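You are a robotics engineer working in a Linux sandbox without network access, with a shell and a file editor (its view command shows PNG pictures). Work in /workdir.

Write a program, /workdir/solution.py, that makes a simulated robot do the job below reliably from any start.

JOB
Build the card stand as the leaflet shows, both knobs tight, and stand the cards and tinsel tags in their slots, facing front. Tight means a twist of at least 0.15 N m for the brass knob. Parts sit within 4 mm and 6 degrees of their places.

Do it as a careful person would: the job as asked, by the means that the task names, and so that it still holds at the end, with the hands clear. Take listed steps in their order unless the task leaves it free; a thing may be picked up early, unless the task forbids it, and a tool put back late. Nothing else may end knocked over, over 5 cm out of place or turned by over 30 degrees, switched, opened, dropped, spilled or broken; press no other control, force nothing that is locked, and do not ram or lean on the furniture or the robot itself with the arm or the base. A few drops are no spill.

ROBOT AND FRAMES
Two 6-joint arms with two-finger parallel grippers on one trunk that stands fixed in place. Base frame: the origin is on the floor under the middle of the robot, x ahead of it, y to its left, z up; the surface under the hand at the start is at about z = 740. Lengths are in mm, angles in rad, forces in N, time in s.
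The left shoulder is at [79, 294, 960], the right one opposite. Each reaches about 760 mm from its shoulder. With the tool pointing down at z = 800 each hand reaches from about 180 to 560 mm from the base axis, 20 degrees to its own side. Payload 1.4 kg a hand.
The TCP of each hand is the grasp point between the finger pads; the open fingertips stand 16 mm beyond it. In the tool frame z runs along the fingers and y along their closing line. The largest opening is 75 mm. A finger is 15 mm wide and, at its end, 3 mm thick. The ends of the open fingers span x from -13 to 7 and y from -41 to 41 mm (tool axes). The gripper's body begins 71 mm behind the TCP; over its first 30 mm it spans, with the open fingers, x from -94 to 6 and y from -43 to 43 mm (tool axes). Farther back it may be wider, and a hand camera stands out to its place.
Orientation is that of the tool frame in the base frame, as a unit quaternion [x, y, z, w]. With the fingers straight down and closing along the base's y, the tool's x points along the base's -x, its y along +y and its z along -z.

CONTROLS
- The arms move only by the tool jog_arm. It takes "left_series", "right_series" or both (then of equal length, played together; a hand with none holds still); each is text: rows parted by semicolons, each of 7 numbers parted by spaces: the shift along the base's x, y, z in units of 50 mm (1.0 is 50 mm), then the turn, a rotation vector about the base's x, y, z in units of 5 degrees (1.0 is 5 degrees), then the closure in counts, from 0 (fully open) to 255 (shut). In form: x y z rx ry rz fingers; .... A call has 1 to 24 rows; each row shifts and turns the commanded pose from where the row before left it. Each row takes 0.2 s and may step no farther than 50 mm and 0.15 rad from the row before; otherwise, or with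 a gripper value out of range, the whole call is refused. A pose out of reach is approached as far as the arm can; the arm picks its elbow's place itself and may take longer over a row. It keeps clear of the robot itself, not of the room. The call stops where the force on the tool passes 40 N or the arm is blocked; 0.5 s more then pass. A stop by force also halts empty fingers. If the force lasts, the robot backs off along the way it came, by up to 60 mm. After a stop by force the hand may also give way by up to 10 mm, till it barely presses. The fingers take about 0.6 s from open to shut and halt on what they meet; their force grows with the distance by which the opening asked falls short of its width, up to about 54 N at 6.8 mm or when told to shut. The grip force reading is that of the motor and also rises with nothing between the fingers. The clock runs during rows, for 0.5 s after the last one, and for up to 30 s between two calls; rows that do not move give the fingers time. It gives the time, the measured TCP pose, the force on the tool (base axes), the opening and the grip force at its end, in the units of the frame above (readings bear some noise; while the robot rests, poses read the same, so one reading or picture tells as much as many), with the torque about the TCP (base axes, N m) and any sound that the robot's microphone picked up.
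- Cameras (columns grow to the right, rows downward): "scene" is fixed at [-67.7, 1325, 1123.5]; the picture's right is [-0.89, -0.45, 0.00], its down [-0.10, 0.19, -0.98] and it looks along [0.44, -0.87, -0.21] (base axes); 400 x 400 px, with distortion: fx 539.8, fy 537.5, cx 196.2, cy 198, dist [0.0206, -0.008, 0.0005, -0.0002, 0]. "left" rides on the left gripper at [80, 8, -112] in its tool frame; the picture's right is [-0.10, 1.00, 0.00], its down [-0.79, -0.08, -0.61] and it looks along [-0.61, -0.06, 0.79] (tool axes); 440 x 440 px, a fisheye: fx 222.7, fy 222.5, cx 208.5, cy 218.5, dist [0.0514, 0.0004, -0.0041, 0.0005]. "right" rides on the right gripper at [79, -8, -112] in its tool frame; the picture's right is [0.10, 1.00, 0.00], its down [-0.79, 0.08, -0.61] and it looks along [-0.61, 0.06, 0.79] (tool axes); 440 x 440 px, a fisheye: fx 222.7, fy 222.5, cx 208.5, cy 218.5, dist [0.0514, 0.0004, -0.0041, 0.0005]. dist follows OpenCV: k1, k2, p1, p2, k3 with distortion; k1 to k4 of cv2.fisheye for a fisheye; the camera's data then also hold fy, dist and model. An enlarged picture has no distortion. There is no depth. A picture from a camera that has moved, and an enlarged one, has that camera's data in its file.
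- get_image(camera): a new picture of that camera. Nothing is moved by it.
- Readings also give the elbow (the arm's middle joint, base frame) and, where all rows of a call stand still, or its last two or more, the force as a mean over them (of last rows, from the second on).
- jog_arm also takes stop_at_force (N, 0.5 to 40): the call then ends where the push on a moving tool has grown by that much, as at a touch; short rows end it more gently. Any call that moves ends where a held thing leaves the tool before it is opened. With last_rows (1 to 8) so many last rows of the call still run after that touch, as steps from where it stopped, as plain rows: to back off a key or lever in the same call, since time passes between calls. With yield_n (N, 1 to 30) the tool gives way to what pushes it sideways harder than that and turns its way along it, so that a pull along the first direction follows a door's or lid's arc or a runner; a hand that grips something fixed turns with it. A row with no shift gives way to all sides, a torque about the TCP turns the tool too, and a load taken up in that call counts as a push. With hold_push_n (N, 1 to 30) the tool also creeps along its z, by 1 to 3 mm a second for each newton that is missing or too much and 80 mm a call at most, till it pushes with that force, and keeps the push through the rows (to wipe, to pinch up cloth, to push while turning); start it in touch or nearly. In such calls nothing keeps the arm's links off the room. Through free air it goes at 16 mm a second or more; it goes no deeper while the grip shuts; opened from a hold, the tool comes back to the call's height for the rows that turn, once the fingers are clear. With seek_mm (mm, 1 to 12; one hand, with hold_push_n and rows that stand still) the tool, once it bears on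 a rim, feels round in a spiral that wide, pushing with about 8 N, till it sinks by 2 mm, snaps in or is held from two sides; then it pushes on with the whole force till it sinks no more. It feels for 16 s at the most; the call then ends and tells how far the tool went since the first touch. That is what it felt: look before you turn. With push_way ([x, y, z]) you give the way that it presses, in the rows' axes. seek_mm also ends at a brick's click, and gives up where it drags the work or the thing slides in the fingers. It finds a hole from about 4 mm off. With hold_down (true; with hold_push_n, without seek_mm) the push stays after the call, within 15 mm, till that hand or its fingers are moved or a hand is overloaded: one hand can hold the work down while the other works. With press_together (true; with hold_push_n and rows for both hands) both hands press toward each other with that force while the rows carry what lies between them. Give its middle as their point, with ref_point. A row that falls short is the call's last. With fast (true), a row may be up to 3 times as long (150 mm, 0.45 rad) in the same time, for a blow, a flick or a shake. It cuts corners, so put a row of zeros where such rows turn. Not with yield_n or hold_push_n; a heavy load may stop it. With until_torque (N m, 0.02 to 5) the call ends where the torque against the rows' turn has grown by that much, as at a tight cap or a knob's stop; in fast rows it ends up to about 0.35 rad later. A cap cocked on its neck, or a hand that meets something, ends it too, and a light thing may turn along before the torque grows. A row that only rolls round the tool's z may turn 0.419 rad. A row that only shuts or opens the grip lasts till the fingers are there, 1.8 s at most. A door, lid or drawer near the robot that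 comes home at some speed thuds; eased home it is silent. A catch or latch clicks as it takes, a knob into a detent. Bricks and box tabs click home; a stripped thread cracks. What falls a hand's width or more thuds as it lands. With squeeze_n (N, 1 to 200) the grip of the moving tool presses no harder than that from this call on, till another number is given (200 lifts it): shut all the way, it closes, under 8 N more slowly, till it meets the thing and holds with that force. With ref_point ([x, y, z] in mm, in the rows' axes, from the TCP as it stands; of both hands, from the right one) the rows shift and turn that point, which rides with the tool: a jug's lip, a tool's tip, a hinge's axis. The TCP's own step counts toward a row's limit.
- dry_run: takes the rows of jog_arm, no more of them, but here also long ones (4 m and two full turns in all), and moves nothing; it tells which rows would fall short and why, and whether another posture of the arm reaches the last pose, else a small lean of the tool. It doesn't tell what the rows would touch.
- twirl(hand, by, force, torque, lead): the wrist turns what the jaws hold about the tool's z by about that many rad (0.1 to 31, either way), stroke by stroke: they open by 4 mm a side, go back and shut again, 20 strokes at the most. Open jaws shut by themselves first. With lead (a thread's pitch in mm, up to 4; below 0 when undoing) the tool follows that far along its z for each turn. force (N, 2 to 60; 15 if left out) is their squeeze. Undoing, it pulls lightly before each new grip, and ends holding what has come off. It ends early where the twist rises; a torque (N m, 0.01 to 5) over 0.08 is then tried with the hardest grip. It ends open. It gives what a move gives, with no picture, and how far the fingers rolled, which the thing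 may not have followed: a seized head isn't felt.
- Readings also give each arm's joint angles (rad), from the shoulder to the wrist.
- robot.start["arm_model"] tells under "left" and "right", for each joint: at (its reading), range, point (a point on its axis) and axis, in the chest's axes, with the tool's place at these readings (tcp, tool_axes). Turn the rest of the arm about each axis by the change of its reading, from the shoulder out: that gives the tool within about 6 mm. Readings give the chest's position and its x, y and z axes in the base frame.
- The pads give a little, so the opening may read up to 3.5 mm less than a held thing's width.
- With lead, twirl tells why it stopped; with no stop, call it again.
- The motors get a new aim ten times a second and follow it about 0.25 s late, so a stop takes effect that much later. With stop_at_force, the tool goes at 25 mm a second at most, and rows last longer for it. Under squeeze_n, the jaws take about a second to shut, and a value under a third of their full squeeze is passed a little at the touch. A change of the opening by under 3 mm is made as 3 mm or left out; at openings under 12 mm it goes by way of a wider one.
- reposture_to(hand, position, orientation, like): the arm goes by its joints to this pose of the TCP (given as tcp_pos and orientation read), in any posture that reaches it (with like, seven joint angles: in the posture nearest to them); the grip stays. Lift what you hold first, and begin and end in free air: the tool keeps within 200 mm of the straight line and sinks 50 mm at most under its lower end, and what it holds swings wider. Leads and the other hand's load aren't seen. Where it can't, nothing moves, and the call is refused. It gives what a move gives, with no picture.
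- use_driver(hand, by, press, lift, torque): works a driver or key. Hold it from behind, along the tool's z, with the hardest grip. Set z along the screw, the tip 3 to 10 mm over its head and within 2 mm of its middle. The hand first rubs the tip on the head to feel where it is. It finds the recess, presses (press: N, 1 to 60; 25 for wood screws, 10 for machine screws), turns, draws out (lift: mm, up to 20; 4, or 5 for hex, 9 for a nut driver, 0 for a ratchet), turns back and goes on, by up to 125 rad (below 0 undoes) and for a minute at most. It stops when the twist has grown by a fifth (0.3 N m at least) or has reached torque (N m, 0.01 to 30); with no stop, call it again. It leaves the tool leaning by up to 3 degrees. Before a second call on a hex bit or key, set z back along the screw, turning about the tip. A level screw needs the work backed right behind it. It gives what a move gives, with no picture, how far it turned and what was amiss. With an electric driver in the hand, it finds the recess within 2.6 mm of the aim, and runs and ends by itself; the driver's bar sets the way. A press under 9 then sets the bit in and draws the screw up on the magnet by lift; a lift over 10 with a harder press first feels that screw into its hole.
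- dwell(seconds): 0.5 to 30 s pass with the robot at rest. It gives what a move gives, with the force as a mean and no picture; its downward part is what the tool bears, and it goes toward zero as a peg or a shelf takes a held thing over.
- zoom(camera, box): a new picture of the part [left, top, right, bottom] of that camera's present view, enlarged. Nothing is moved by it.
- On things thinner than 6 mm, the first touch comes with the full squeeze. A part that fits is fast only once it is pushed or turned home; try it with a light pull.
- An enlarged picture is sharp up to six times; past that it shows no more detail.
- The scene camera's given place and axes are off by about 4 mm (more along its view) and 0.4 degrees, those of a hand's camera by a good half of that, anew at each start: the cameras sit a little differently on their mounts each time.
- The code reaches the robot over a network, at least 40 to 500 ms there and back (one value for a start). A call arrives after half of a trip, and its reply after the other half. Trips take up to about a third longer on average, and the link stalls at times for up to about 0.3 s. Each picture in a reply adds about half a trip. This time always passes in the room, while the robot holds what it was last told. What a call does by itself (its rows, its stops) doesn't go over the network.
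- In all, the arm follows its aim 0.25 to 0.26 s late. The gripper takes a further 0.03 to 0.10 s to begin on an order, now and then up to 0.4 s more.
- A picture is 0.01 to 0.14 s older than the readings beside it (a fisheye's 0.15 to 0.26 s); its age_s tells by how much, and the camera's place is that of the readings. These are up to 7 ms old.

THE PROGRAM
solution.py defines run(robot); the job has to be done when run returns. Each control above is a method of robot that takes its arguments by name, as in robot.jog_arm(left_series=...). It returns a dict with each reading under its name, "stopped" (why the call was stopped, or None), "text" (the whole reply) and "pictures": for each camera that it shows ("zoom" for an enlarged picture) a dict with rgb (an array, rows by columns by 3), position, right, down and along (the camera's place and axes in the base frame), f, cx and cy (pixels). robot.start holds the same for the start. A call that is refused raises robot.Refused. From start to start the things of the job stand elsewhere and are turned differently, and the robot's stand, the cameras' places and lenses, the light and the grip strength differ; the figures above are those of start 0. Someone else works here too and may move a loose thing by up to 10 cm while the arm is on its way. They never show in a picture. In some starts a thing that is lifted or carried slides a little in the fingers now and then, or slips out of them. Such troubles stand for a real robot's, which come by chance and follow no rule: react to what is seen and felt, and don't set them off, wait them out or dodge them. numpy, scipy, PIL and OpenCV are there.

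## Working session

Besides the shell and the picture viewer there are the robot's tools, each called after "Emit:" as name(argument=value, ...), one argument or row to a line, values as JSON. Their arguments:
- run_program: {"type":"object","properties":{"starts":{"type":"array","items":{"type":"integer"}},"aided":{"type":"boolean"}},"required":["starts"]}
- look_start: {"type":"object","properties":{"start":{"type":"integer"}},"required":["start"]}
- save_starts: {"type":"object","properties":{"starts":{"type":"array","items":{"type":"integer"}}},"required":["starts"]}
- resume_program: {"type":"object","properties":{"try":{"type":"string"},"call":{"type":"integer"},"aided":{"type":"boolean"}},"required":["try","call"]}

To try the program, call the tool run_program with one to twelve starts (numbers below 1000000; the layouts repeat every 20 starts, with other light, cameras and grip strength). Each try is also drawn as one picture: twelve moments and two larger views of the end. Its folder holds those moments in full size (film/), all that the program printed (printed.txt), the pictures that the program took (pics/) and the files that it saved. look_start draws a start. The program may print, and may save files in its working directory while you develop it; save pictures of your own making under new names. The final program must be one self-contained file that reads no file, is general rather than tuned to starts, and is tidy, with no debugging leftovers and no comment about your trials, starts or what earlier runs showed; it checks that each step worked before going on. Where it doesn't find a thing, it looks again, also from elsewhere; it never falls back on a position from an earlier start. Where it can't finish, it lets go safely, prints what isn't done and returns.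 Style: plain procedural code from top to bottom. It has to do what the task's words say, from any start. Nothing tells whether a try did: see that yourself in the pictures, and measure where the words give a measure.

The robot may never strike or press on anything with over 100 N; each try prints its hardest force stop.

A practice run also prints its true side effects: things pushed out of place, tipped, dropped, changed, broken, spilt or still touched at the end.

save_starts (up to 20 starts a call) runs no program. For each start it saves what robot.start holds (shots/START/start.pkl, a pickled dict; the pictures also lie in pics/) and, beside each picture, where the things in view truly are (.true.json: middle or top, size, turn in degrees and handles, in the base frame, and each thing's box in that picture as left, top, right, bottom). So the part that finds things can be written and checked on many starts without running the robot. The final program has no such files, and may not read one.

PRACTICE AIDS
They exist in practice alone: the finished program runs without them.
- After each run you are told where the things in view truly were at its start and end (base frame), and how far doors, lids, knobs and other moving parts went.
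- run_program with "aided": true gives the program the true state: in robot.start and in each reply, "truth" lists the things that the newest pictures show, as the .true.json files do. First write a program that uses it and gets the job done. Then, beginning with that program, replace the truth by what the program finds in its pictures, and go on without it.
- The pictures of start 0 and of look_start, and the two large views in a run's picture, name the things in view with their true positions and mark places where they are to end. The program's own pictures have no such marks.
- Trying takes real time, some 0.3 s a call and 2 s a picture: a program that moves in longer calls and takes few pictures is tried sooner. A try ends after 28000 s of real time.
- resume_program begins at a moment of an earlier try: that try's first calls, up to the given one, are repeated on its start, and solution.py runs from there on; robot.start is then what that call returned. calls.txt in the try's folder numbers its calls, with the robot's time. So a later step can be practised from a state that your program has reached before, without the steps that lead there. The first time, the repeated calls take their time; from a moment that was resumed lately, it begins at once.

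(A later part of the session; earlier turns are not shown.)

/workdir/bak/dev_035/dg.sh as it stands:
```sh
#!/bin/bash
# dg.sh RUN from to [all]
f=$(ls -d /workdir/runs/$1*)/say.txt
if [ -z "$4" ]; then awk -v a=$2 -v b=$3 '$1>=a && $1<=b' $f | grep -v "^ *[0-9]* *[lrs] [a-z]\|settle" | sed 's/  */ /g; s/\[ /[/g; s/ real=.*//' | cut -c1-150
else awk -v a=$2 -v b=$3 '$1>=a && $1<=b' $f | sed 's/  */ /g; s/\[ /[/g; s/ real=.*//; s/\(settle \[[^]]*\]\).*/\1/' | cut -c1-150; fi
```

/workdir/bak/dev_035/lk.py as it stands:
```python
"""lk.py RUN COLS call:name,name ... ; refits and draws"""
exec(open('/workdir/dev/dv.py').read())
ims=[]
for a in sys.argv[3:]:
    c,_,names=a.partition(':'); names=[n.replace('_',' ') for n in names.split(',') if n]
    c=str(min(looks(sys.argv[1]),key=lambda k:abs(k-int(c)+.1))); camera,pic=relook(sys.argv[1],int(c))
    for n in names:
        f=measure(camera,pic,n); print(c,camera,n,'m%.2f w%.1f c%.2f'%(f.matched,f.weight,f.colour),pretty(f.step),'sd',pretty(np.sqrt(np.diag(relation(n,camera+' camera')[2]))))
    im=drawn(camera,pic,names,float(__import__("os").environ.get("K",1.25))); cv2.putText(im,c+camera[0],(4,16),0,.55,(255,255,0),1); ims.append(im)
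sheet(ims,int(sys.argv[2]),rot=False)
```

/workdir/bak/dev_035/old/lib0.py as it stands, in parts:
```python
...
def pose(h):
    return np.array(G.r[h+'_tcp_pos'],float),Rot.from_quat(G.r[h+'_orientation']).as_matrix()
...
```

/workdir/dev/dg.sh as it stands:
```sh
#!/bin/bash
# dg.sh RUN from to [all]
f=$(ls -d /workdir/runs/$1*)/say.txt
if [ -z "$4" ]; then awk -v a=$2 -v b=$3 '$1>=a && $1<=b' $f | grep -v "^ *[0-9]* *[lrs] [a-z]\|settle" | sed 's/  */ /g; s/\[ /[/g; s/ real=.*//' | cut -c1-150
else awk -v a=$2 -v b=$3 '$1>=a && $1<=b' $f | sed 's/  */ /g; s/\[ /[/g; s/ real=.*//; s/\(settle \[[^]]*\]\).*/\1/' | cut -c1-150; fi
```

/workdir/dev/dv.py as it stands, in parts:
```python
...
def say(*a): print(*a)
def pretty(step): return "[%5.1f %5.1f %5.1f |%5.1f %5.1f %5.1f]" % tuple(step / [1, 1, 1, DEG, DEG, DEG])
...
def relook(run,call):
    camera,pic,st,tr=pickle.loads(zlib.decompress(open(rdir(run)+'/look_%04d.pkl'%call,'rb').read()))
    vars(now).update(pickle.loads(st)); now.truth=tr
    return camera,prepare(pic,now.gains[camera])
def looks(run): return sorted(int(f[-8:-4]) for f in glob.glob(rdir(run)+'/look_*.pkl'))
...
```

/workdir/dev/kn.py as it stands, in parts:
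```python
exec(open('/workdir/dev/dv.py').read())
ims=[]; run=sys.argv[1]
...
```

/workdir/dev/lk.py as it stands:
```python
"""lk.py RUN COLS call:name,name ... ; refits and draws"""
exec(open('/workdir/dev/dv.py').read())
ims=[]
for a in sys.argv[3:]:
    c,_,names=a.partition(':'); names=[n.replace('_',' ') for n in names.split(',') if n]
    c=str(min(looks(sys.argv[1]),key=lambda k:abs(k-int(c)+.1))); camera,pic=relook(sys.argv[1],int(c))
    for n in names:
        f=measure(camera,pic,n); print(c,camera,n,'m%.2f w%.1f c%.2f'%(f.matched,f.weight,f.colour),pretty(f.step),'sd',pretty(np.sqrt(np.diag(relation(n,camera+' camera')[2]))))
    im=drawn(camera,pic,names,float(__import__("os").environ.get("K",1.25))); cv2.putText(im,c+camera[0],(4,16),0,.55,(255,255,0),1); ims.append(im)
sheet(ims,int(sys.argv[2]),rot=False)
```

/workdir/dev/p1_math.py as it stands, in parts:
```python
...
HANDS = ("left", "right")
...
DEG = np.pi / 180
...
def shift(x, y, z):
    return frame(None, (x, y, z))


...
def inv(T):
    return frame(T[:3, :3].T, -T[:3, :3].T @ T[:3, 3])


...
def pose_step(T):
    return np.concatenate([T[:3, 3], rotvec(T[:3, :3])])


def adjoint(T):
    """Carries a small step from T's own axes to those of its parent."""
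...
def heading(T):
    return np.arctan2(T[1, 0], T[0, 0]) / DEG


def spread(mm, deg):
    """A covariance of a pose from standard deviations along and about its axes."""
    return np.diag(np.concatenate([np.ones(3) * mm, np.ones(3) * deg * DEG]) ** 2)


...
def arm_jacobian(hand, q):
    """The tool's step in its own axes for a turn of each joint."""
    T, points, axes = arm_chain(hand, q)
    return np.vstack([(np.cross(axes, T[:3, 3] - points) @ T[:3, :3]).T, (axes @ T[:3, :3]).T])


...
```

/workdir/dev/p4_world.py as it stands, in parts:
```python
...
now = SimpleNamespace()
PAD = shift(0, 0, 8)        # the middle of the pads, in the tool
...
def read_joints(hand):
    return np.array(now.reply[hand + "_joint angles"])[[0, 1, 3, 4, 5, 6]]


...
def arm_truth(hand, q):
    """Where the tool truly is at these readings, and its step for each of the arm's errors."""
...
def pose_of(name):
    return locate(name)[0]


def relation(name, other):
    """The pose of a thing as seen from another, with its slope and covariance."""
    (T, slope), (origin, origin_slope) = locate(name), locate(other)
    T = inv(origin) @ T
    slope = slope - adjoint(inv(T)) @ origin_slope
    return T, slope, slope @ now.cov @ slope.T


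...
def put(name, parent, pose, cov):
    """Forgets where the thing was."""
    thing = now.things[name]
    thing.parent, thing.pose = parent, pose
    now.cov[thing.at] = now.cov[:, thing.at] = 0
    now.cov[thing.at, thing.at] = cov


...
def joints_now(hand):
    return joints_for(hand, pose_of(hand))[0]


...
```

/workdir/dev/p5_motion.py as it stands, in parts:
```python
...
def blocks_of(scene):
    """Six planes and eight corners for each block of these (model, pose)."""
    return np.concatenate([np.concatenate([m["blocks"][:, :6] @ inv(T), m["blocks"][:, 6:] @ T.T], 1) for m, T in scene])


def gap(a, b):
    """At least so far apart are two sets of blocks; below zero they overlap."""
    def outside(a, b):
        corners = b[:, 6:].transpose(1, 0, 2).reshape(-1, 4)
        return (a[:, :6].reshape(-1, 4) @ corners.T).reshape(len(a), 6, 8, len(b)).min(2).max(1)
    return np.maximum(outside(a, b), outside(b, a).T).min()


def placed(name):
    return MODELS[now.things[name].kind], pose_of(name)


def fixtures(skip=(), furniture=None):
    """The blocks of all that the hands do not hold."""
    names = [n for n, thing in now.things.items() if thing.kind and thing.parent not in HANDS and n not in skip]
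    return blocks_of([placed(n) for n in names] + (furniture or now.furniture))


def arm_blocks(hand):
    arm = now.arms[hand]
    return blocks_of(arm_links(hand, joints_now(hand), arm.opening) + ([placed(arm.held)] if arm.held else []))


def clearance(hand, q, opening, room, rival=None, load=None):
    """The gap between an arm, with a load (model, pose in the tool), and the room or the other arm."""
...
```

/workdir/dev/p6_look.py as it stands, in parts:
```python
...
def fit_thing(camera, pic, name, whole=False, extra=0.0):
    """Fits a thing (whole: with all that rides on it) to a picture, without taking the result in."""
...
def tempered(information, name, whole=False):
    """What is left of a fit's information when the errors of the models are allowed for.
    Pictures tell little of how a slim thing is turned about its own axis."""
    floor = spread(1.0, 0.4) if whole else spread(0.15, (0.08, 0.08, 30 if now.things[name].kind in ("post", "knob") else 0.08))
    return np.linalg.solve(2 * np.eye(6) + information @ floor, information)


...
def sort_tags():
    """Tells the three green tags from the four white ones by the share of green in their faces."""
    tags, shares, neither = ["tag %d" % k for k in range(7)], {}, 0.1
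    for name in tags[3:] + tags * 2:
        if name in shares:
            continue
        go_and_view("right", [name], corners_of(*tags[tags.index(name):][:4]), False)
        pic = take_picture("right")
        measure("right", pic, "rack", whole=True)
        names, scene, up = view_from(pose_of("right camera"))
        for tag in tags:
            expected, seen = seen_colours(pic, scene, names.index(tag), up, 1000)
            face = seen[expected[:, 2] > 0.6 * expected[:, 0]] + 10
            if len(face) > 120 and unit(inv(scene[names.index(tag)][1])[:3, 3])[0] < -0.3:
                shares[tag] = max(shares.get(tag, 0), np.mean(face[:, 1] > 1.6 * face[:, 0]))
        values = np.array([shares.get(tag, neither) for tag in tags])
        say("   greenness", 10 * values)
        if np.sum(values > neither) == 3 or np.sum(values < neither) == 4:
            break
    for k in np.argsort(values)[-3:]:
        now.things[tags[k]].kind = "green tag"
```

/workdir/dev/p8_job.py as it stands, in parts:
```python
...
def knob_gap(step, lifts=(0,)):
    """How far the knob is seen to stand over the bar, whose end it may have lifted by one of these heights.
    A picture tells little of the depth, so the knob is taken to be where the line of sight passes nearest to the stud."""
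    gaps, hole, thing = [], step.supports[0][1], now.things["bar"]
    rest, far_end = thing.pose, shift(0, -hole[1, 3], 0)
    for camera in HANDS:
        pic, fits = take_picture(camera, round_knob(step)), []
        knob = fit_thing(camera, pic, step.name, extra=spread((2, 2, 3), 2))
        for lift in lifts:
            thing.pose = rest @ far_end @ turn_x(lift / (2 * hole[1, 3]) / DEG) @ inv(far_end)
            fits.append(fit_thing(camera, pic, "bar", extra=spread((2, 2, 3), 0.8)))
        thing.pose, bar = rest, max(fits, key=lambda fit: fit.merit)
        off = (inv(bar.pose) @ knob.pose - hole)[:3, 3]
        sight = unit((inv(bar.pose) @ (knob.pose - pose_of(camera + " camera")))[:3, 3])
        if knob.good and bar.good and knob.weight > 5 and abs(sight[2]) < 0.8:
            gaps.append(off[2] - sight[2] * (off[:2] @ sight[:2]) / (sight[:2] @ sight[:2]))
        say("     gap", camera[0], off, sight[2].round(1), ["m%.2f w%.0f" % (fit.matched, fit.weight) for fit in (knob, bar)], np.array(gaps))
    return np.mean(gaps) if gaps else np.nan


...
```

View /workdir/pics/a.png

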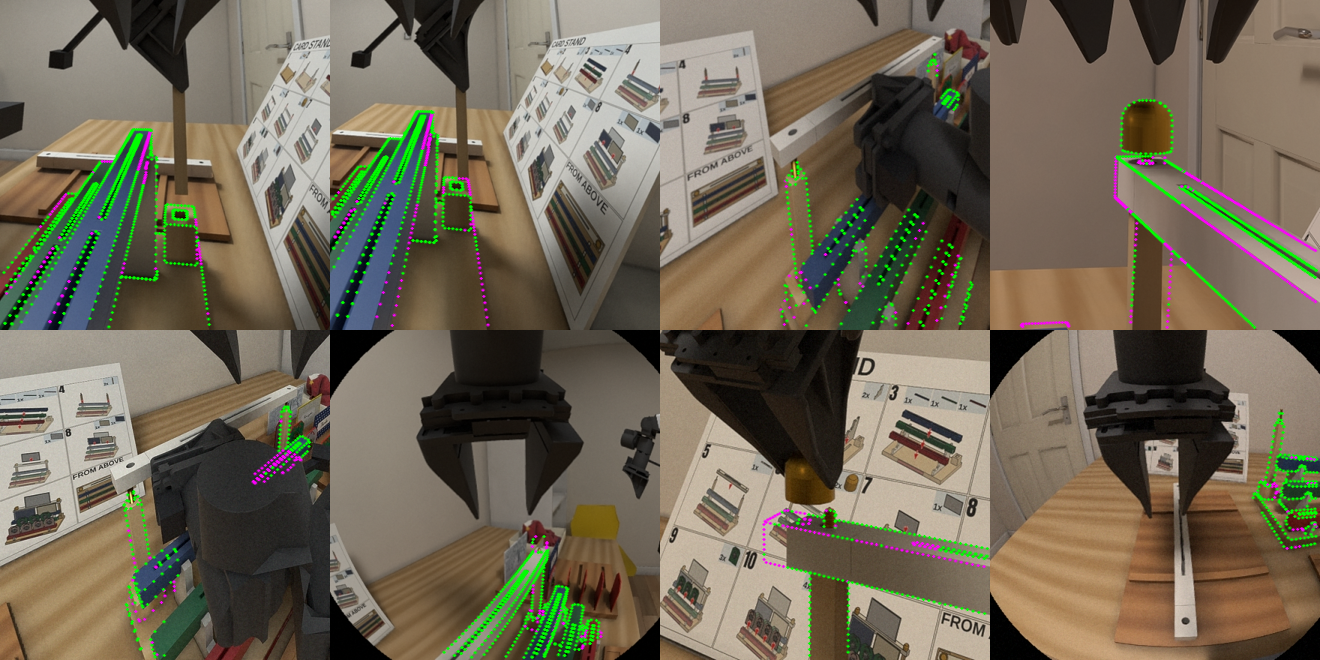

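```bash
cd /workdir/dev; cat > /tmp/j.py <<'E'
exec(open('/workdir/dev/dv.py').read())
run='035_start92'
camera,pic=relook(run,195)
err={h:now.arms[h].error.copy() for h in HANDS}; cams={h:now.things[h+' camera'].pose.copy() for h in HANDS}; B=pose_of('base')
for c in [k for k in looks(run) if 190<=k<=342]:
    camera,pic=relook(run,c)
    for h in HANDS: now.arms[h].error[:]=err[h]; now.arms[h].error[-6:]=0; now.things[h+' camera'].pose=cams[h]
    best=None
    for dx in (0,10,20):
        put('base',None,shift(dx,0,0)@B,spread((8,8,2),(.3,.3,2)))
        f=fit_thing(camera,pic,'base',whole=True)
        if best is None or f.merit>best.merit: best=f
    if best.weight>40: print(c,camera[0],np.round(read_joints(camera)/DEG),'m%.2f w%.0f'%(best.matched,best.weight),best.pose[:3,3].round(),'%.1f'%heading(best.pose))
E
python3 /tmp/j.py
```

```text
190 l [ 26.  49.  61.  54.  60. -60.] m0.89 w101 [465.  21. 740.] 0.1
191 r [ 14.  19.  84.  55.  48. -61.] m0.81 w194 [463.  21. 741.] 0.6
195 r [ 14.  19.  84.  55.  48. -61.] m0.79 w286 [463.  22. 742.] 0.6
198 r [ 61.  52.  70.  54.  89. -19.] m0.90 w88 [461.  22. 741.] 0.6
205 r [19. 21. 86. 60. 76. 27.] m0.89 w148 [464.  21. 741.] 0.2
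206 l [  62.   18.  145.  -61.   98. -100.] m0.97 w55 [464.  24. 741.] 0.3
217 r [ 22.  55.  36.  55.  33. -54.] m0.87 w140 [484.  12. 744.] -0.6
218 r [ 22.  55.  36.  55.  33. -54.] m0.76 w138 [484.  13. 744.] -0.7
219 r [ 22.  55.  36.  55.  33. -54.] m0.76 w138 [484.  13. 744.] -0.7
221 l [13. 32. 84. 27. 90. 14.] m0.64 w48 [463.  21. 739.] -0.2
222 r [ 22.  55.  36.  55.  32. -54.] m0.70 w129 [484.  13. 744.] -0.6
230 l [13. 31. 87. 24. 91. 14.] m0.63 w45 [463.  21. 739.] -0.3
231 r [ 22.  55.  36.  55.  32. -54.] m0.76 w130 [484.  12. 744.] -0.7
240 l [13. 30. 88. 22. 91. 14.] m0.68 w42 [463.  21. 738.] -0.2
241 r [ 22.  55.  36.  55.  32. -54.] m0.76 w128 [484.  12. 743.] -0.6
251 l [ 18.  24.  98.  16. 103.  12.] m0.83 w41 [465.  20. 739.] 0.4
252 r [ 22.  45.  54.  43.  31. -53.] m0.84 w124 [472.  19. 743.] 0.5
253 r [ 22.  45.  54.  43.  31. -53.] m0.75 w104 [472.  20. 743.] 0.4
255 r [ 28.   8. 133. -26.  57. -16.] m0.66 w126 [462.  22. 743.] 1.0
258 l [ 21.  35.  79.  34. 108.  12.] m0.65 w42 [463.  21. 738.] -0.1
259 r [ 28.   8. 133. -26.  57. -16.] m0.69 w126 [462.  26. 743.] 0.5
260 l [ 21.  35.  79.  34. 108.  12.] m0.80 w43 [464.  21. 739.] 0.4
262 r [ 19.  -3. 139.  -7.  67. -16.] m0.81 w197 [465.  21. 741.] 0.2
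265 l [ 18.  23.  95.  21. 102.  12.] m0.86 w45 [466.  23. 739.] 0.8
266 r [ 21.  37.  77.  13.  44. -29.] m0.80 w148 [462.  25. 743.] 1.2
267 r [ 21.  37.  77.  13.  44. -29.] m0.70 w137 [462.  27. 742.] 1.0
268 r [ 21.  37.  77.  13.  44. -29.] m0.71 w137 [461.  27. 742.] 1.0
270 l [ 20.  35.  76.  38. 107.  12.] m0.64 w45 [463.  21. 739.] -0.1
271 r [ 21.  37.  77.  13.  44. -29.] m0.73 w134 [462.  27. 742.] 1.0
277 l [ 20.  34.  78.  36. 107.  12.] m0.62 w47 [463.  21. 739.] -0.2
278 r [ 21.  37.  77.  13.  44. -29.] m0.72 w132 [462.  26. 742.] 1.1
285 l [12. 28. 89. 26. 90. 14.] m0.62 w57 [463.  21. 739.] -0.2
286 r [ 21.  38.  76.  13.  44. -29.] m0.70 w127 [462.  25. 743.] 0.9
295 l [ 18.  22.  97.  18. 102.  13.] m0.84 w40 [467.  22. 739.] 0.6
296 r [ 24.  34.  61.  34.  54. -25.] m0.77 w151 [461.  25. 743.] 1.0
297 r [ 24.  34.  61.  34.  54. -25.] m0.75 w136 [461.  24. 744.] 1.0
299 l [12. 27. 91. 23. 91. 14.] m0.62 w57 [463.  21. 739.] -0.2
300 r [ 24.  34.  61.  34.  54. -25.] m0.72 w128 [461.  26. 743.] 0.9
306 l [ 18.  25. 105.   6. 103.  12.] m0.64 w53 [463.  22. 739.] -0.3
307 r [ 24.  35.  61.  33.  54. -25.] m0.71 w128 [461.  25. 743.] 0.8
311 r [ 24.  35.  61.  33.  54. -25.] m0.72 w148 [462.  27. 742.] 1.2
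313 l [ 47.  35. 100.  45.  89. -56.] m0.92 w158 [464.  22. 739.] 0.0
321 l [ 53.  11. 111.  11. 116. -21.] m0.90 w119 [465.  23. 740.] 0.3
322 r [15.  8. 90. 54. 61. 61.] m0.85 w123 [461.  25. 742.] 0.5
331 r [ 23.  33.  65.  49. 100.  17.] m0.91 w65 [465.  23. 742.] 0.6
332 l [ 19.  42.  50.  71.  38. -63.] m0.88 w162 [463.  24. 740.] 0.1
334 l [ 58.   7. 110.  29. 124.  43.] m0.78 w103 [463.  22. 740.] 0.2
336 l [ 22.  32.  67.  59.  66. -39.] m0.83 w126 [464.  25. 741.] 0.3
339 r [17. 40. 58. 51. 89. 16.] m0.64 w61 [469.  23. 741.] 0.4
340 l [ 22.  32.  67.  59.  66. -39.] m0.77 w122 [465.  25. 741.] 0.4
```

```bash
cd /workdir/dev; cat > /tmp/j.py <<'E'
exec(open('/workdir/dev/dv.py').read())
from itertools import combinations
run='035_start92'
camera,pic=relook(run,195)
err={h:now.arms[h].error.copy() for h in HANDS}; cams={h:now.things[h+' camera'].pose.copy() for h in HANDS}; B=pose_of('base')
for c in (217,252,266,296,195):
    camera,pic=relook(run,c)
    for h in HANDS: now.arms[h].error[:]=err[h]; now.arms[h].error[-6:]=0; now.things[h+' camera'].pose=cams[h]
    T=B
    for k in range(3):
        put('base',None,T,spread((12,12,12),(3,3,3))); f=fit_thing(camera,pic,'base',whole=True); T=f.pose
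    d=pose_step(inv(B)@T)
    q=read_joints(camera); S=-adjoint(inv(B)@pose_of(camera))@arm_jacobian(camera,q)
    W=tempered(f.information,'base',False)
    print(c,np.round(q/DEG),'m%.2f'%f.matched,pretty(d),'chi0 %.0f'%(d@W@d))
    _,slope=arm_truth(camera,q); print('   torque',(slope[3:,6:12]/ (slope[3:,:6]+1e-12))[0].round(2))
    res=[]
    for n in (1,2):
        for js in combinations(range(6),n):
            A=S[:,js]; a=np.linalg.solve(A.T@W@A,A.T@W@d); r=d-A@a; res.append((r@W@r,js,a/DEG))
    for r in sorted([r for r in res if len(r[1])==1],key=lambda r:r[0])[:2]+sorted(res,key=lambda r:r[0])[:3]: print('     %.0f'%r[0],[j+1 for j in r[1]],r[2].round(1))
E
python3 /tmp/j.py; grep -n "^ *21[2-8] " ../runs/035_start92/calls.txt | cut -c1-200 | head
```

```text
217 [ 22.  55.  36.  55.  33. -54.] m0.86 [ 19.6 -10.4   4.0 |  0.0   0.3  -0.9] chi0 7693
   torque [ 0.   12.46  5.58  0.63  0.26 -0.  ]
     2355 [4] [2.2]
     2626 [6] [3.7]
     391 [1, 3] [2.  1.3]
     455 [1, 4] [1.3 1.6]
     934 [1, 2] [2.5 1.1]
252 [ 22.  45.  54.  43.  31. -53.] m0.84 [  7.0  -2.7   2.6 |  0.1   0.3   0.1] chi0 906
   torque [ 0.   11.72  5.74  0.68  0.25 -0.  ]
     175 [4] [0.9]
     296 [6] [1.6]
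     104 [2, 3] [-0.9  1.5]
     112 [1, 3] [0.5 0.6]
     114 [1, 4] [0.3 0.8]
266 [ 21.  37.  77.  13.  44. -29.] m0.80 [ -3.1   3.5   2.4 |  0.1   0.7   0.8] chi0 611
   torque [ 0.   11.04  5.93  0.94  0.16  0.  ]
     38 [5] [0.9]
     109 [1] [-0.7]
     36 [5, 6] [ 0.9 -0.1]
     37 [3, 5] [0.  0.9]
     38 [2, 5] [0.  0.9]
296 [ 24.  34.  61.  34.  54. -25.] m0.78 [ -3.3   3.2   2.6 | -0.1   0.5   0.7] chi0 741
   torque [ 0.   10.74  5.98  0.95  0.14 -0.  ]
     36 [5] [0.9]
     63 [1] [-0.6]
     33 [1, 5] [-0.1  0.7]
     35 [5, 6] [ 0.9 -0. ]
     35 [2, 5] [0.  0.9]
195 [ 14.  19.  84.  55.  48. -61.] m0.79 [ -2.0   0.1   1.1 | -0.1  -0.1   0.2] chi0 139
   torque [0.   8.24 5.53 0.46 0.23 0.  ]
     47 [1] [-0.2]
     62 [4] [-0.2]
     11 [2, 3] [ 0.6 -0.5]
     14 [2, 4] [ 0.2 -0.4]
     20 [3, 4] [ 0.4 -0.6]
212:212 439.9 s jog_arm
213:213 443.0 s jog_arm
214:214 448.0 s jog_arm
215:215 452.6 s jog_arm
216:216 452.7 s get_image
217:217 453.0 s zoom
218:218 454.0 s zoom
```

```bash
cd /workdir/dev; cat > /tmp/j.py <<'E'
exec(open('/workdir/dev/dv.py').read())
import pickle
run='035_start92'
camera,pic=relook(run,195)
err={h:now.arms[h].error.copy() for h in HANDS}; cams={h:now.things[h+' camera'].pose.copy() for h in HANDS}; B=pose_of('base')
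rows=[];last=None
for c in [k for k in looks(run) if 45<=k<=500]:
    camera,pic=relook(run,c)
    if camera!='right': continue
    q=read_joints(camera)
    if last is not None and np.abs(q-last).max()<.03: continue
    for h in HANDS: now.arms[h].error[:]=err[h]; now.arms[h].error[-6:]=0; now.things[h+' camera'].pose=cams[h]
    T=B
    for k in range(3):
        put('base',None,T,spread((12,12,5),(1,1,2))); f=fit_thing(camera,pic,'base',whole=True); T=f.pose
    if f.weight<45 or f.matched<.7: continue
    last=q
    d=pose_step(inv(B)@T); print(c,np.round(q/DEG),'m%.2f w%.0f'%(f.matched,f.weight),pretty(d),now.reply['right_contact_force'],now.reply['right_wrist_torque'])
    rows.append((c,q,d,f.information,relation('base','right camera')[1]))
pickle.dump(rows,open('/tmp/rows.pkl','wb'))
E
python3 /tmp/j.py
```

```text
52 [ 28.  49.  58.  57.  44. -72.] m0.79 w62 [  3.4  -3.4   1.5 |  0.1  -0.0  -0.4] [-7.0, -2.9, -1.1] [0.01, -0.01, -0.03]
76 [28. 38. 83. 41. 96. 24.] m0.81 w75 [ -0.6  -0.2  -1.0 | -0.0   0.0   0.2] [-0.4, 0.6, 0.2] [0.01, 0.05, 0.03]
86 [28. 41. 87. 34. 96. 24.] m0.78 w57 [ -0.7  -0.8  -2.8 |  0.2  -1.0   0.3] [-1.5, -0.6, 3.3] [-0.01, -0.08, -0.02]
104 [ -3. -11. 137.  10.  39. -39.] m0.78 w105 [ -3.2   2.5   1.5 |  0.1   0.5   0.7] [0.2, -0.6, 1.7] [-0.03, 0.09, -0.02]
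133 [ 43. -10. 109.  39.  92.   7.] m0.80 w124 [  1.1   0.3   2.7 |  0.4  -0.8   0.0] [0.7, 0.1, -2.0] [0.02, 0.02, 0.05]
162 [ 14.  19.  84.  55.  48. -61.] m0.83 w199 [ -1.5  -1.2   0.9 | -0.2   0.2   0.0] [-4.6, -0.2, -1.9] [-0.01, 0.01, -0.04]
198 [ 61.  52.  70.  54.  89. -19.] m0.90 w88 [ -3.2   0.2   0.4 |  0.3  -1.0   0.1] [0.0, 0.6, 0.6] [0.02, 0.07, 0.07]
205 [19. 21. 86. 60. 76. 27.] m0.90 w148 [ -0.8  -1.3   0.2 |  0.0  -0.2  -0.2] [2.7, 1.3, -0.2] [-0.02, 0.02, 0.01]
217 [ 22.  55.  36.  55.  33. -54.] m0.86 w140 [ 19.6 -10.4   4.0 |  0.0   0.3  -0.9] [-3.8, -1.2, -1.9] [-0.06, 0.01, 0.01]
252 [ 22.  45.  54.  43.  31. -53.] m0.84 w124 [  7.0  -2.8   2.6 |  0.1   0.3   0.1] [-4.2, -1.2, 0.7] [-0.08, 0.08, -0.06]
255 [ 28.   8. 133. -26.  57. -16.] m0.70 w127 [ -2.9   3.5   2.4 |  0.1   0.1   0.2] [3.1, 1.5, -1.0] [-0.04, 0.03, -0.02]
262 [ 19.  -3. 139.  -7.  67. -16.] m0.81 w197 [  0.6  -0.8   0.4 | -0.1  -0.0  -0.2] [1.8, 1.5, -1.0] [0.06, -0.04, 0.06]
266 [ 21.  37.  77.  13.  44. -29.] m0.80 w148 [ -3.1   3.5   2.4 |  0.1   0.7   0.8] [-6.1, -2.8, -1.0] [-0.02, -0.05, -0.02]
296 [ 24.  34.  61.  34.  54. -25.] m0.78 w150 [ -3.3   3.2   2.6 | -0.1   0.6   0.7] [-0.4, 0.2, 0.6] [-0.01, 0.08, -0.02]
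322 [15.  8. 90. 54. 61. 61.] m0.84 w121 [ -3.3   2.1   0.8 | -0.9   0.2  -0.2] [-0.4, -0.3, 1.3] [0.03, 0.03, 0.04]
331 [ 23.  33.  65.  49. 100.  17.] m0.91 w63 [  0.6   0.9   1.7 |  0.1  -0.2   0.2] [-3.9, -1.3, -1.7] [0.06, 0.0, 0.01]
366 [ 23.  33.  71.  41. 101.  17.] m0.88 w63 [ -1.8   0.2   0.3 |  0.1   1.6   0.2] [-4.6, -1.5, -1.6] [0.07, -0.05, 0.04]
458 [ 20. -15. 142. -46.  34. -80.] m0.87 w91 [ -2.4   5.4   2.3 |  0.7   0.3  -0.9] [1.5, 1.8, -0.4] [-0.01, 0.02, 0.02]
472 [ 12. -10. 147. -51.  23.  67.] m0.88 w103 [ -4.4   2.7   3.5 | -0.5   0.2  -0.1] [-1.1, 0.2, 1.0] [0.01, -0.02, -0.04]
478 [ 43.   8. 130.  11.  89.  19.] m0.74 w89 [ -1.0   0.6  -0.9 |  0.1  -0.4   0.2] [-2.2, -3.2, -0.8] [0.01, 0.02, 0.0]
481 [38. 25. 89. 61. 89. 69.] m0.83 w139 [ -1.5  -2.2  -1.4 |  0.6  -0.4  -0.1] [-3.4, -1.6, -1.4] [-0.01, -0.05, 0.0]
```

```bash
cd /workdir/dev; K=0.75 python3 lk.py 035_start92 4 334:post_1 336:post_1 349:post_1 358:post_1 367:post_1 368:post_1 373:post_1 374:post_1 >/dev/null; ./dg.sh 035_start92 343 377 all | cut -c1-110 | grep -v glide; cat > /tmp/j.py <<'E'
exec(open('/workdir/dev/dv.py').read())
for c in (332,336,339,349,358,373):
    c=min(looks('035_start92'),key=lambda k:abs(k-c+.1));camera,pic=relook('035_start92',c)
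    h='right';q=joints_now(h)
    print(c,np.round(read_joints(h)/DEG),'room %.0f arm %.0f'%(clearance(h,q,14,fixtures()),gap(arm_blocks(h),arm_blocks('left'))), pretty(pose_step(inv(now.things['post 1'].pose)@PAD)), {n:round(gap(arm_blocks(h),blocks_of([placed(n)]))) for n in ('blue rail','side 1','side 0','tag 6','tag 5')}, now.reply['text'][:100])
E
python3 /tmp/j.py
```

```text
 346 settle [-5.6 -3.6 -14.8 | -0.1 2.0 -0.4]
 347 settle [-5.8 -4.4 -14.0 | -0.5 1.7 -0.3]
 348 r base m0.40 w21.4 c0.50 [1.2 -2.4 -0.4 | -0.1 -0.0 -0.2] BAD
 348 r post 1 m0.82 w13.6 c0.82 [3.3 0.2 -0.1 | 0.1 -1.0 -2.2] 
 349 l base m0.57 w20.7 c0.59 [-1.5 0.4 0.2 | -0.0 0.0 0.2] 
 349 l post 1 m0.67 w 8.4 c0.96 [-6.1 -1.0 0.1 | -0.1 1.6 2.0] 
 350 settle [-6.4 -4.1 -15.1 | -0.7 1.9 -0.2]
 351 settle [-6.7 -4.4 -14.4 | -0.5 1.9 -0.3]
 355 settle [-9.0 -5.3 -18.4 | -0.4 2.7 -0.5]
 356 settle [-9.8 -5.0 -17.0 | -0.6 2.5 -0.2]
 357 r base m0.39 w19.8 c0.50 [-0.1 -2.3 -0.5 | -0.0 0.1 -0.2] BAD
 357 r post 1 m0.86 w13.6 c0.85 [2.0 0.2 0.3 | 0.0 -0.6 -2.1] 
 358 l base m0.51 w22.3 c0.51 [-0.3 -0.1 0.1 | 0.0 0.0 0.1] 
 358 l post 1 m0.75 w 8.2 c0.97 [-4.4 -0.9 2.0 | -0.1 1.3 2.1] 
 359 settle [-6.6 -5.8 -20.6 | -0.6 2.4 -0.3]
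 360 settle [-10.0 -5.4 -19.1 | -0.6 2.7 -0.6]
 366 r base m0.54 w 5.9 c0.72 [-3.2 -2.8 0.0 | -0.0 0.0 -0.5] 
 366 r post 1 m0.72 w10.8 c0.67 [-1.9 0.1 0.5 | 0.0 0.8 -1.5] 
 367 l base m0.82 w18.2 c0.20 [2.9 0.8 0.1 | 0.0 -0.1 0.6] 
 367 l post 1 m0.86 w 5.7 c0.93 [-8.8 -0.1 0.0 | -0.0 3.8 0.4] 
 367 doubt 1.3767994766073788
 368 l base m0.70 w23.8 c0.34 [-0.4 0.4 0.2 | -0.0 -0.0 0.1] 
 368 slid post 1
 368 l post 1 m0.88 w 6.4 c0.98 [-0.6 -0.4 -0.2 | -0.0 0.5 0.6] 
 368 doubt 2.4575816100973364
 370 l base m0.62 w10.9 c0.50 [-0.8 -0.5 0.1 | -0.1 0.1 -0.1] 
 370 l post 1 m0.64 w 3.8 c0.98 [0.0 0.6 0.3 | 0.1 0.0 -0.2] 
 371 settle [-15.4 -4.6 -31.5 | -0.2 4.2 -0.4]
 372 settle [-29.0 -5.4 -27.3 | -1.1 5.9 -0.3]
 373 r base m0.31 w13.9 c0.50 [0.1 1.0 0.2 | 0.1 -0.0 0.0] BAD
 373 r post 1 m0.86 w 9.8 c0.86 [-0.2 0.6 0.3 | 0.5 0.2 0.8] 
 374 l base m0.52 w12.6 c0.50 [-1.7 1.7 0.1 | -0.0 0.0 0.1] 
 374 l post 1 m0.24 w 4.2 c0.92 [-0.1 -0.1 -0.0 | -0.0 0.0 -0.0] BAD
 375 settle [-30.6 -4.6 -30.2 | -0.9 6.1 -0.1]
 376 settle [-29.5 -5.5 -27.9 | -0.9 5.9 -0.1]
332 [ 23.  33.  65.  49. 100.  17.] room 76 arm 81 [  0.6   0.0 150.0 | -0.0 149.0  -0.0] {'blue rail': 19, 'side 1': 17, 'side 0': 217, 'tag 6': 101, 'tag 5': 100} time_s: 692.4
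left_tcp_pos: [482.2, 37.9, 1004.3]
left_orientation: [0.634, 0.627, -0.352, 0.285]
le
336 [ 23.  33.  65.  49. 100.  17.] room 77 arm 104 [  4.2  -0.2 131.7 |  0.1 149.6   0.3] {'blue rail': 12, 'side 1': 17, 'side 0': 217, 'tag 6': 100, 'tag 5': 99} time_s: 701.7
left_tcp_pos: [480.1, 87.5, 974.6]
left_orientation: [0.522, 0.807, -0.171, 0.218]
lef
339 [17. 40. 58. 51. 89. 16.] room 66 arm 138 [  2.9  -0.3 132.7 |  0.2 149.4   0.5] {'blue rail': 27, 'side 1': 19, 'side 0': 241, 'tag 6': 100, 'tag 5': 98} time_s: 708.3
left_tcp_pos: [480.6, 87.7, 974.8]
left_orientation: [0.521, 0.807, -0.171, 0.219]
lef
349 [17. 40. 58. 50. 89. 16.] room 66 arm 137 [  2.4  -0.2 132.7 | -0.1 150.4  -0.4] {'blue rail': 31, 'side 1': 23, 'side 0': 240, 'tag 6': 102, 'tag 5': 100} time_s: 729.6
left_tcp_pos: [481.6, 88.2, 974.9]
left_orientation: [0.523, 0.805, -0.172, 0.219]
lef
358 [17. 40. 60. 48. 89. 16.] room 70 arm 138 [  2.8  -0.2 132.6 | -0.1 149.6  -0.4] {'blue rail': 35, 'side 1': 26, 'side 0': 241, 'tag 6': 102, 'tag 5': 99} time_s: 751.6
left_tcp_pos: [482.1, 88.4, 974.9]
left_orientation: [0.523, 0.806, -0.172, 0.219]
lef
373 [18. 33. 74. 32. 92. 16.] room 80 arm 135 [  2.6  -0.8 110.3 | -0.1 144.0  -0.2] {'blue rail': 52, 'side 1': 44, 'side 0': 239, 'tag 6': 102, 'tag 5': 99} time_s: 781.6
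left_tcp_pos: [369.9, 40.2, 989.2]
left_orientation: [0.285, 0.891, -0.138, 0.326]
lef
```

View /workdir/pics/a.png

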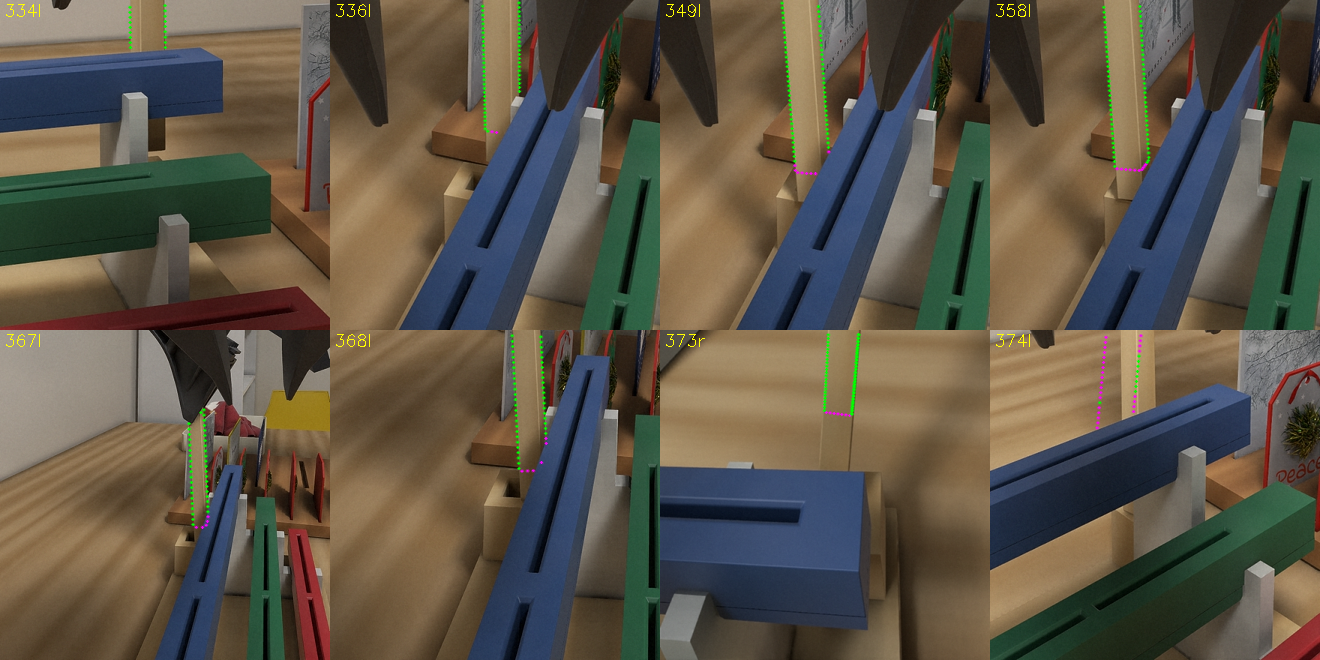

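```bash
cd /workdir/dev; cat > /tmp/j.py <<'E'
exec(open('/workdir/dev/dv.py').read())
import re,glob
for f in sorted(glob.glob('/workdir/runs/03[2-5]_start*/say.txt')):
    run=f.split('/')[3]
    for l in open(f):
        m=re.match(r'\s*(\d+)\s+slid (.*)',l)
        if m:
            c=int(m[1]); name=m[2].strip(); L=looks(run)
            if c not in L: continue
            camera,pic=relook(run,c); a=now.things[name].pose.copy(); par=now.things[name].parent
            f0=fit_thing(camera,pic,name)
            nx=[k for k in L if k>c][0]; relook(run,nx); b=now.things[name].pose
            print(run,c,camera[0],name,par,'m%.2f w%.1f'%(f0.matched,f0.weight),pretty(pose_step(inv(a)@b)) if now.things[name].parent==par else '')
E
python3 /tmp/j.py 2>&1 | tail -40
```

```text
032_start60 238 r post 1 right m0.63 w10.7 [  1.8   1.2  -8.2 |  0.2   1.6  -0.0]
032_start60 281 l post 1 right m0.72 w7.0 [ -1.8   0.2   4.3 | -0.2   0.2   0.0]
032_start60 292 r post 1 right m0.87 w11.9 [ -0.0  -0.3   0.1 | -0.0  -0.5   0.0]
032_start60 297 r post 1 right m0.81 w7.1 [  1.8   0.8  19.6 |  0.1   1.6  -0.0]
032_start60 343 r post 1 right m0.66 w9.8 [ -0.3  -0.1 -19.4 |  0.3  -0.1  -0.0]
032_start60 379 r bar left m1.00 w10.4 
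032_start60 389 l bar right m0.64 w37.4 [  0.1 -80.9  -1.5 |  0.1  -1.0  -0.4]
032_start60 394 r bar right m0.89 w21.1 [ -0.2 -61.5   0.8 | -0.4   0.9  -0.2]
032_start60 395 l bar right m0.71 w29.9 [  0.7  58.7  -3.0 |  0.2  -0.2   0.0]
032_start61 201 r post 0 right m0.91 w9.7 [ -0.4  -0.4  -0.3 |  1.0  -0.0   0.0]
032_start61 314 r post 1 right m0.44 w7.3 [  1.9   0.9   3.9 | -0.1   1.9   0.0]
032_start61 354 l bar right m0.68 w33.7 [  1.1  -4.1   2.4 | -0.4  -0.6  -0.0]
032_start62 184 l post 0 right m1.00 w12.0 
032_start62 279 l bar right m0.36 w37.5 [  0.0  -4.0   2.6 | -0.1  -0.8   0.1]
032_start62 281 r bar right m0.89 w13.0 [  0.2 -60.0  -2.6 |  0.3   0.4  -0.2]
032_start62 282 l bar right m0.50 w33.4 [  0.9  60.1   1.2 | -0.2  -1.2  -0.4]
032_start69 174 l post 0 right m0.72 w26.1 
032_start73 255 l bar None m0.89 w22.5 
032_start74 424 r bar right m0.81 w9.4 [ -0.1  30.0   0.2 |  0.7   0.1   0.2]
034_start82 137 r green rail left m0.94 w36.1 [ -0.2  -0.1  -0.2 |  0.0   0.7   0.1]
034_start82 285 l bar right m0.87 w26.3 [  0.3  -3.2   0.9 |  0.1  -0.6  -0.3]
034_start83 175 r blue rail left m0.86 w53.6 [ -2.3   2.2  -0.6 |  0.0   1.5   0.2]
034_start86 132 r green rail left m0.94 w33.8 [ -0.0  -0.1  -0.2 |  0.1   1.9  -0.0]
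034_start86 202 r post 0 left m0.77 w7.2 [  0.2   0.8  -0.6 | -0.2  -0.1  -0.0]
035_start102 195 r blue rail left m0.94 w18.6 [ -0.7  -1.1  -1.0 |  0.3   1.4  -0.0]
035_start88 127 r green rail left m0.99 w48.7 
035_start88 234 l post 0 right m0.86 w22.1 
035_start88 341 l bar right m0.79 w30.0 [  1.0  -3.3   1.6 | -0.4  -0.5  -0.7]
035_start91 157 r green rail left m0.98 w25.1 [ -1.3 -21.6  -0.9 | -0.4  -0.0   0.3]
035_start91 159 r green rail left m0.67 w49.6 [  1.1  20.4  -0.3 |  0.1  -0.4  -0.5]
035_start92 332 l post 1 right m0.74 w6.7 [ -2.2  -0.2  19.3 |  0.0  -0.6   0.0]
035_start92 368 l post 1 right m0.81 w5.8 [ -0.6  -0.2  20.0 | -0.1   0.5   0.0]
035_start94 133 r green rail left m1.00 w20.7 [  0.2   0.3   1.0 |  0.3   0.1   0.2]
035_start94 153 l blue rail None m0.96 w51.2 
035_start94 161 r blue rail left m0.61 w28.4 [  0.6  38.3   1.3 | -0.2  -0.7   0.0]
```

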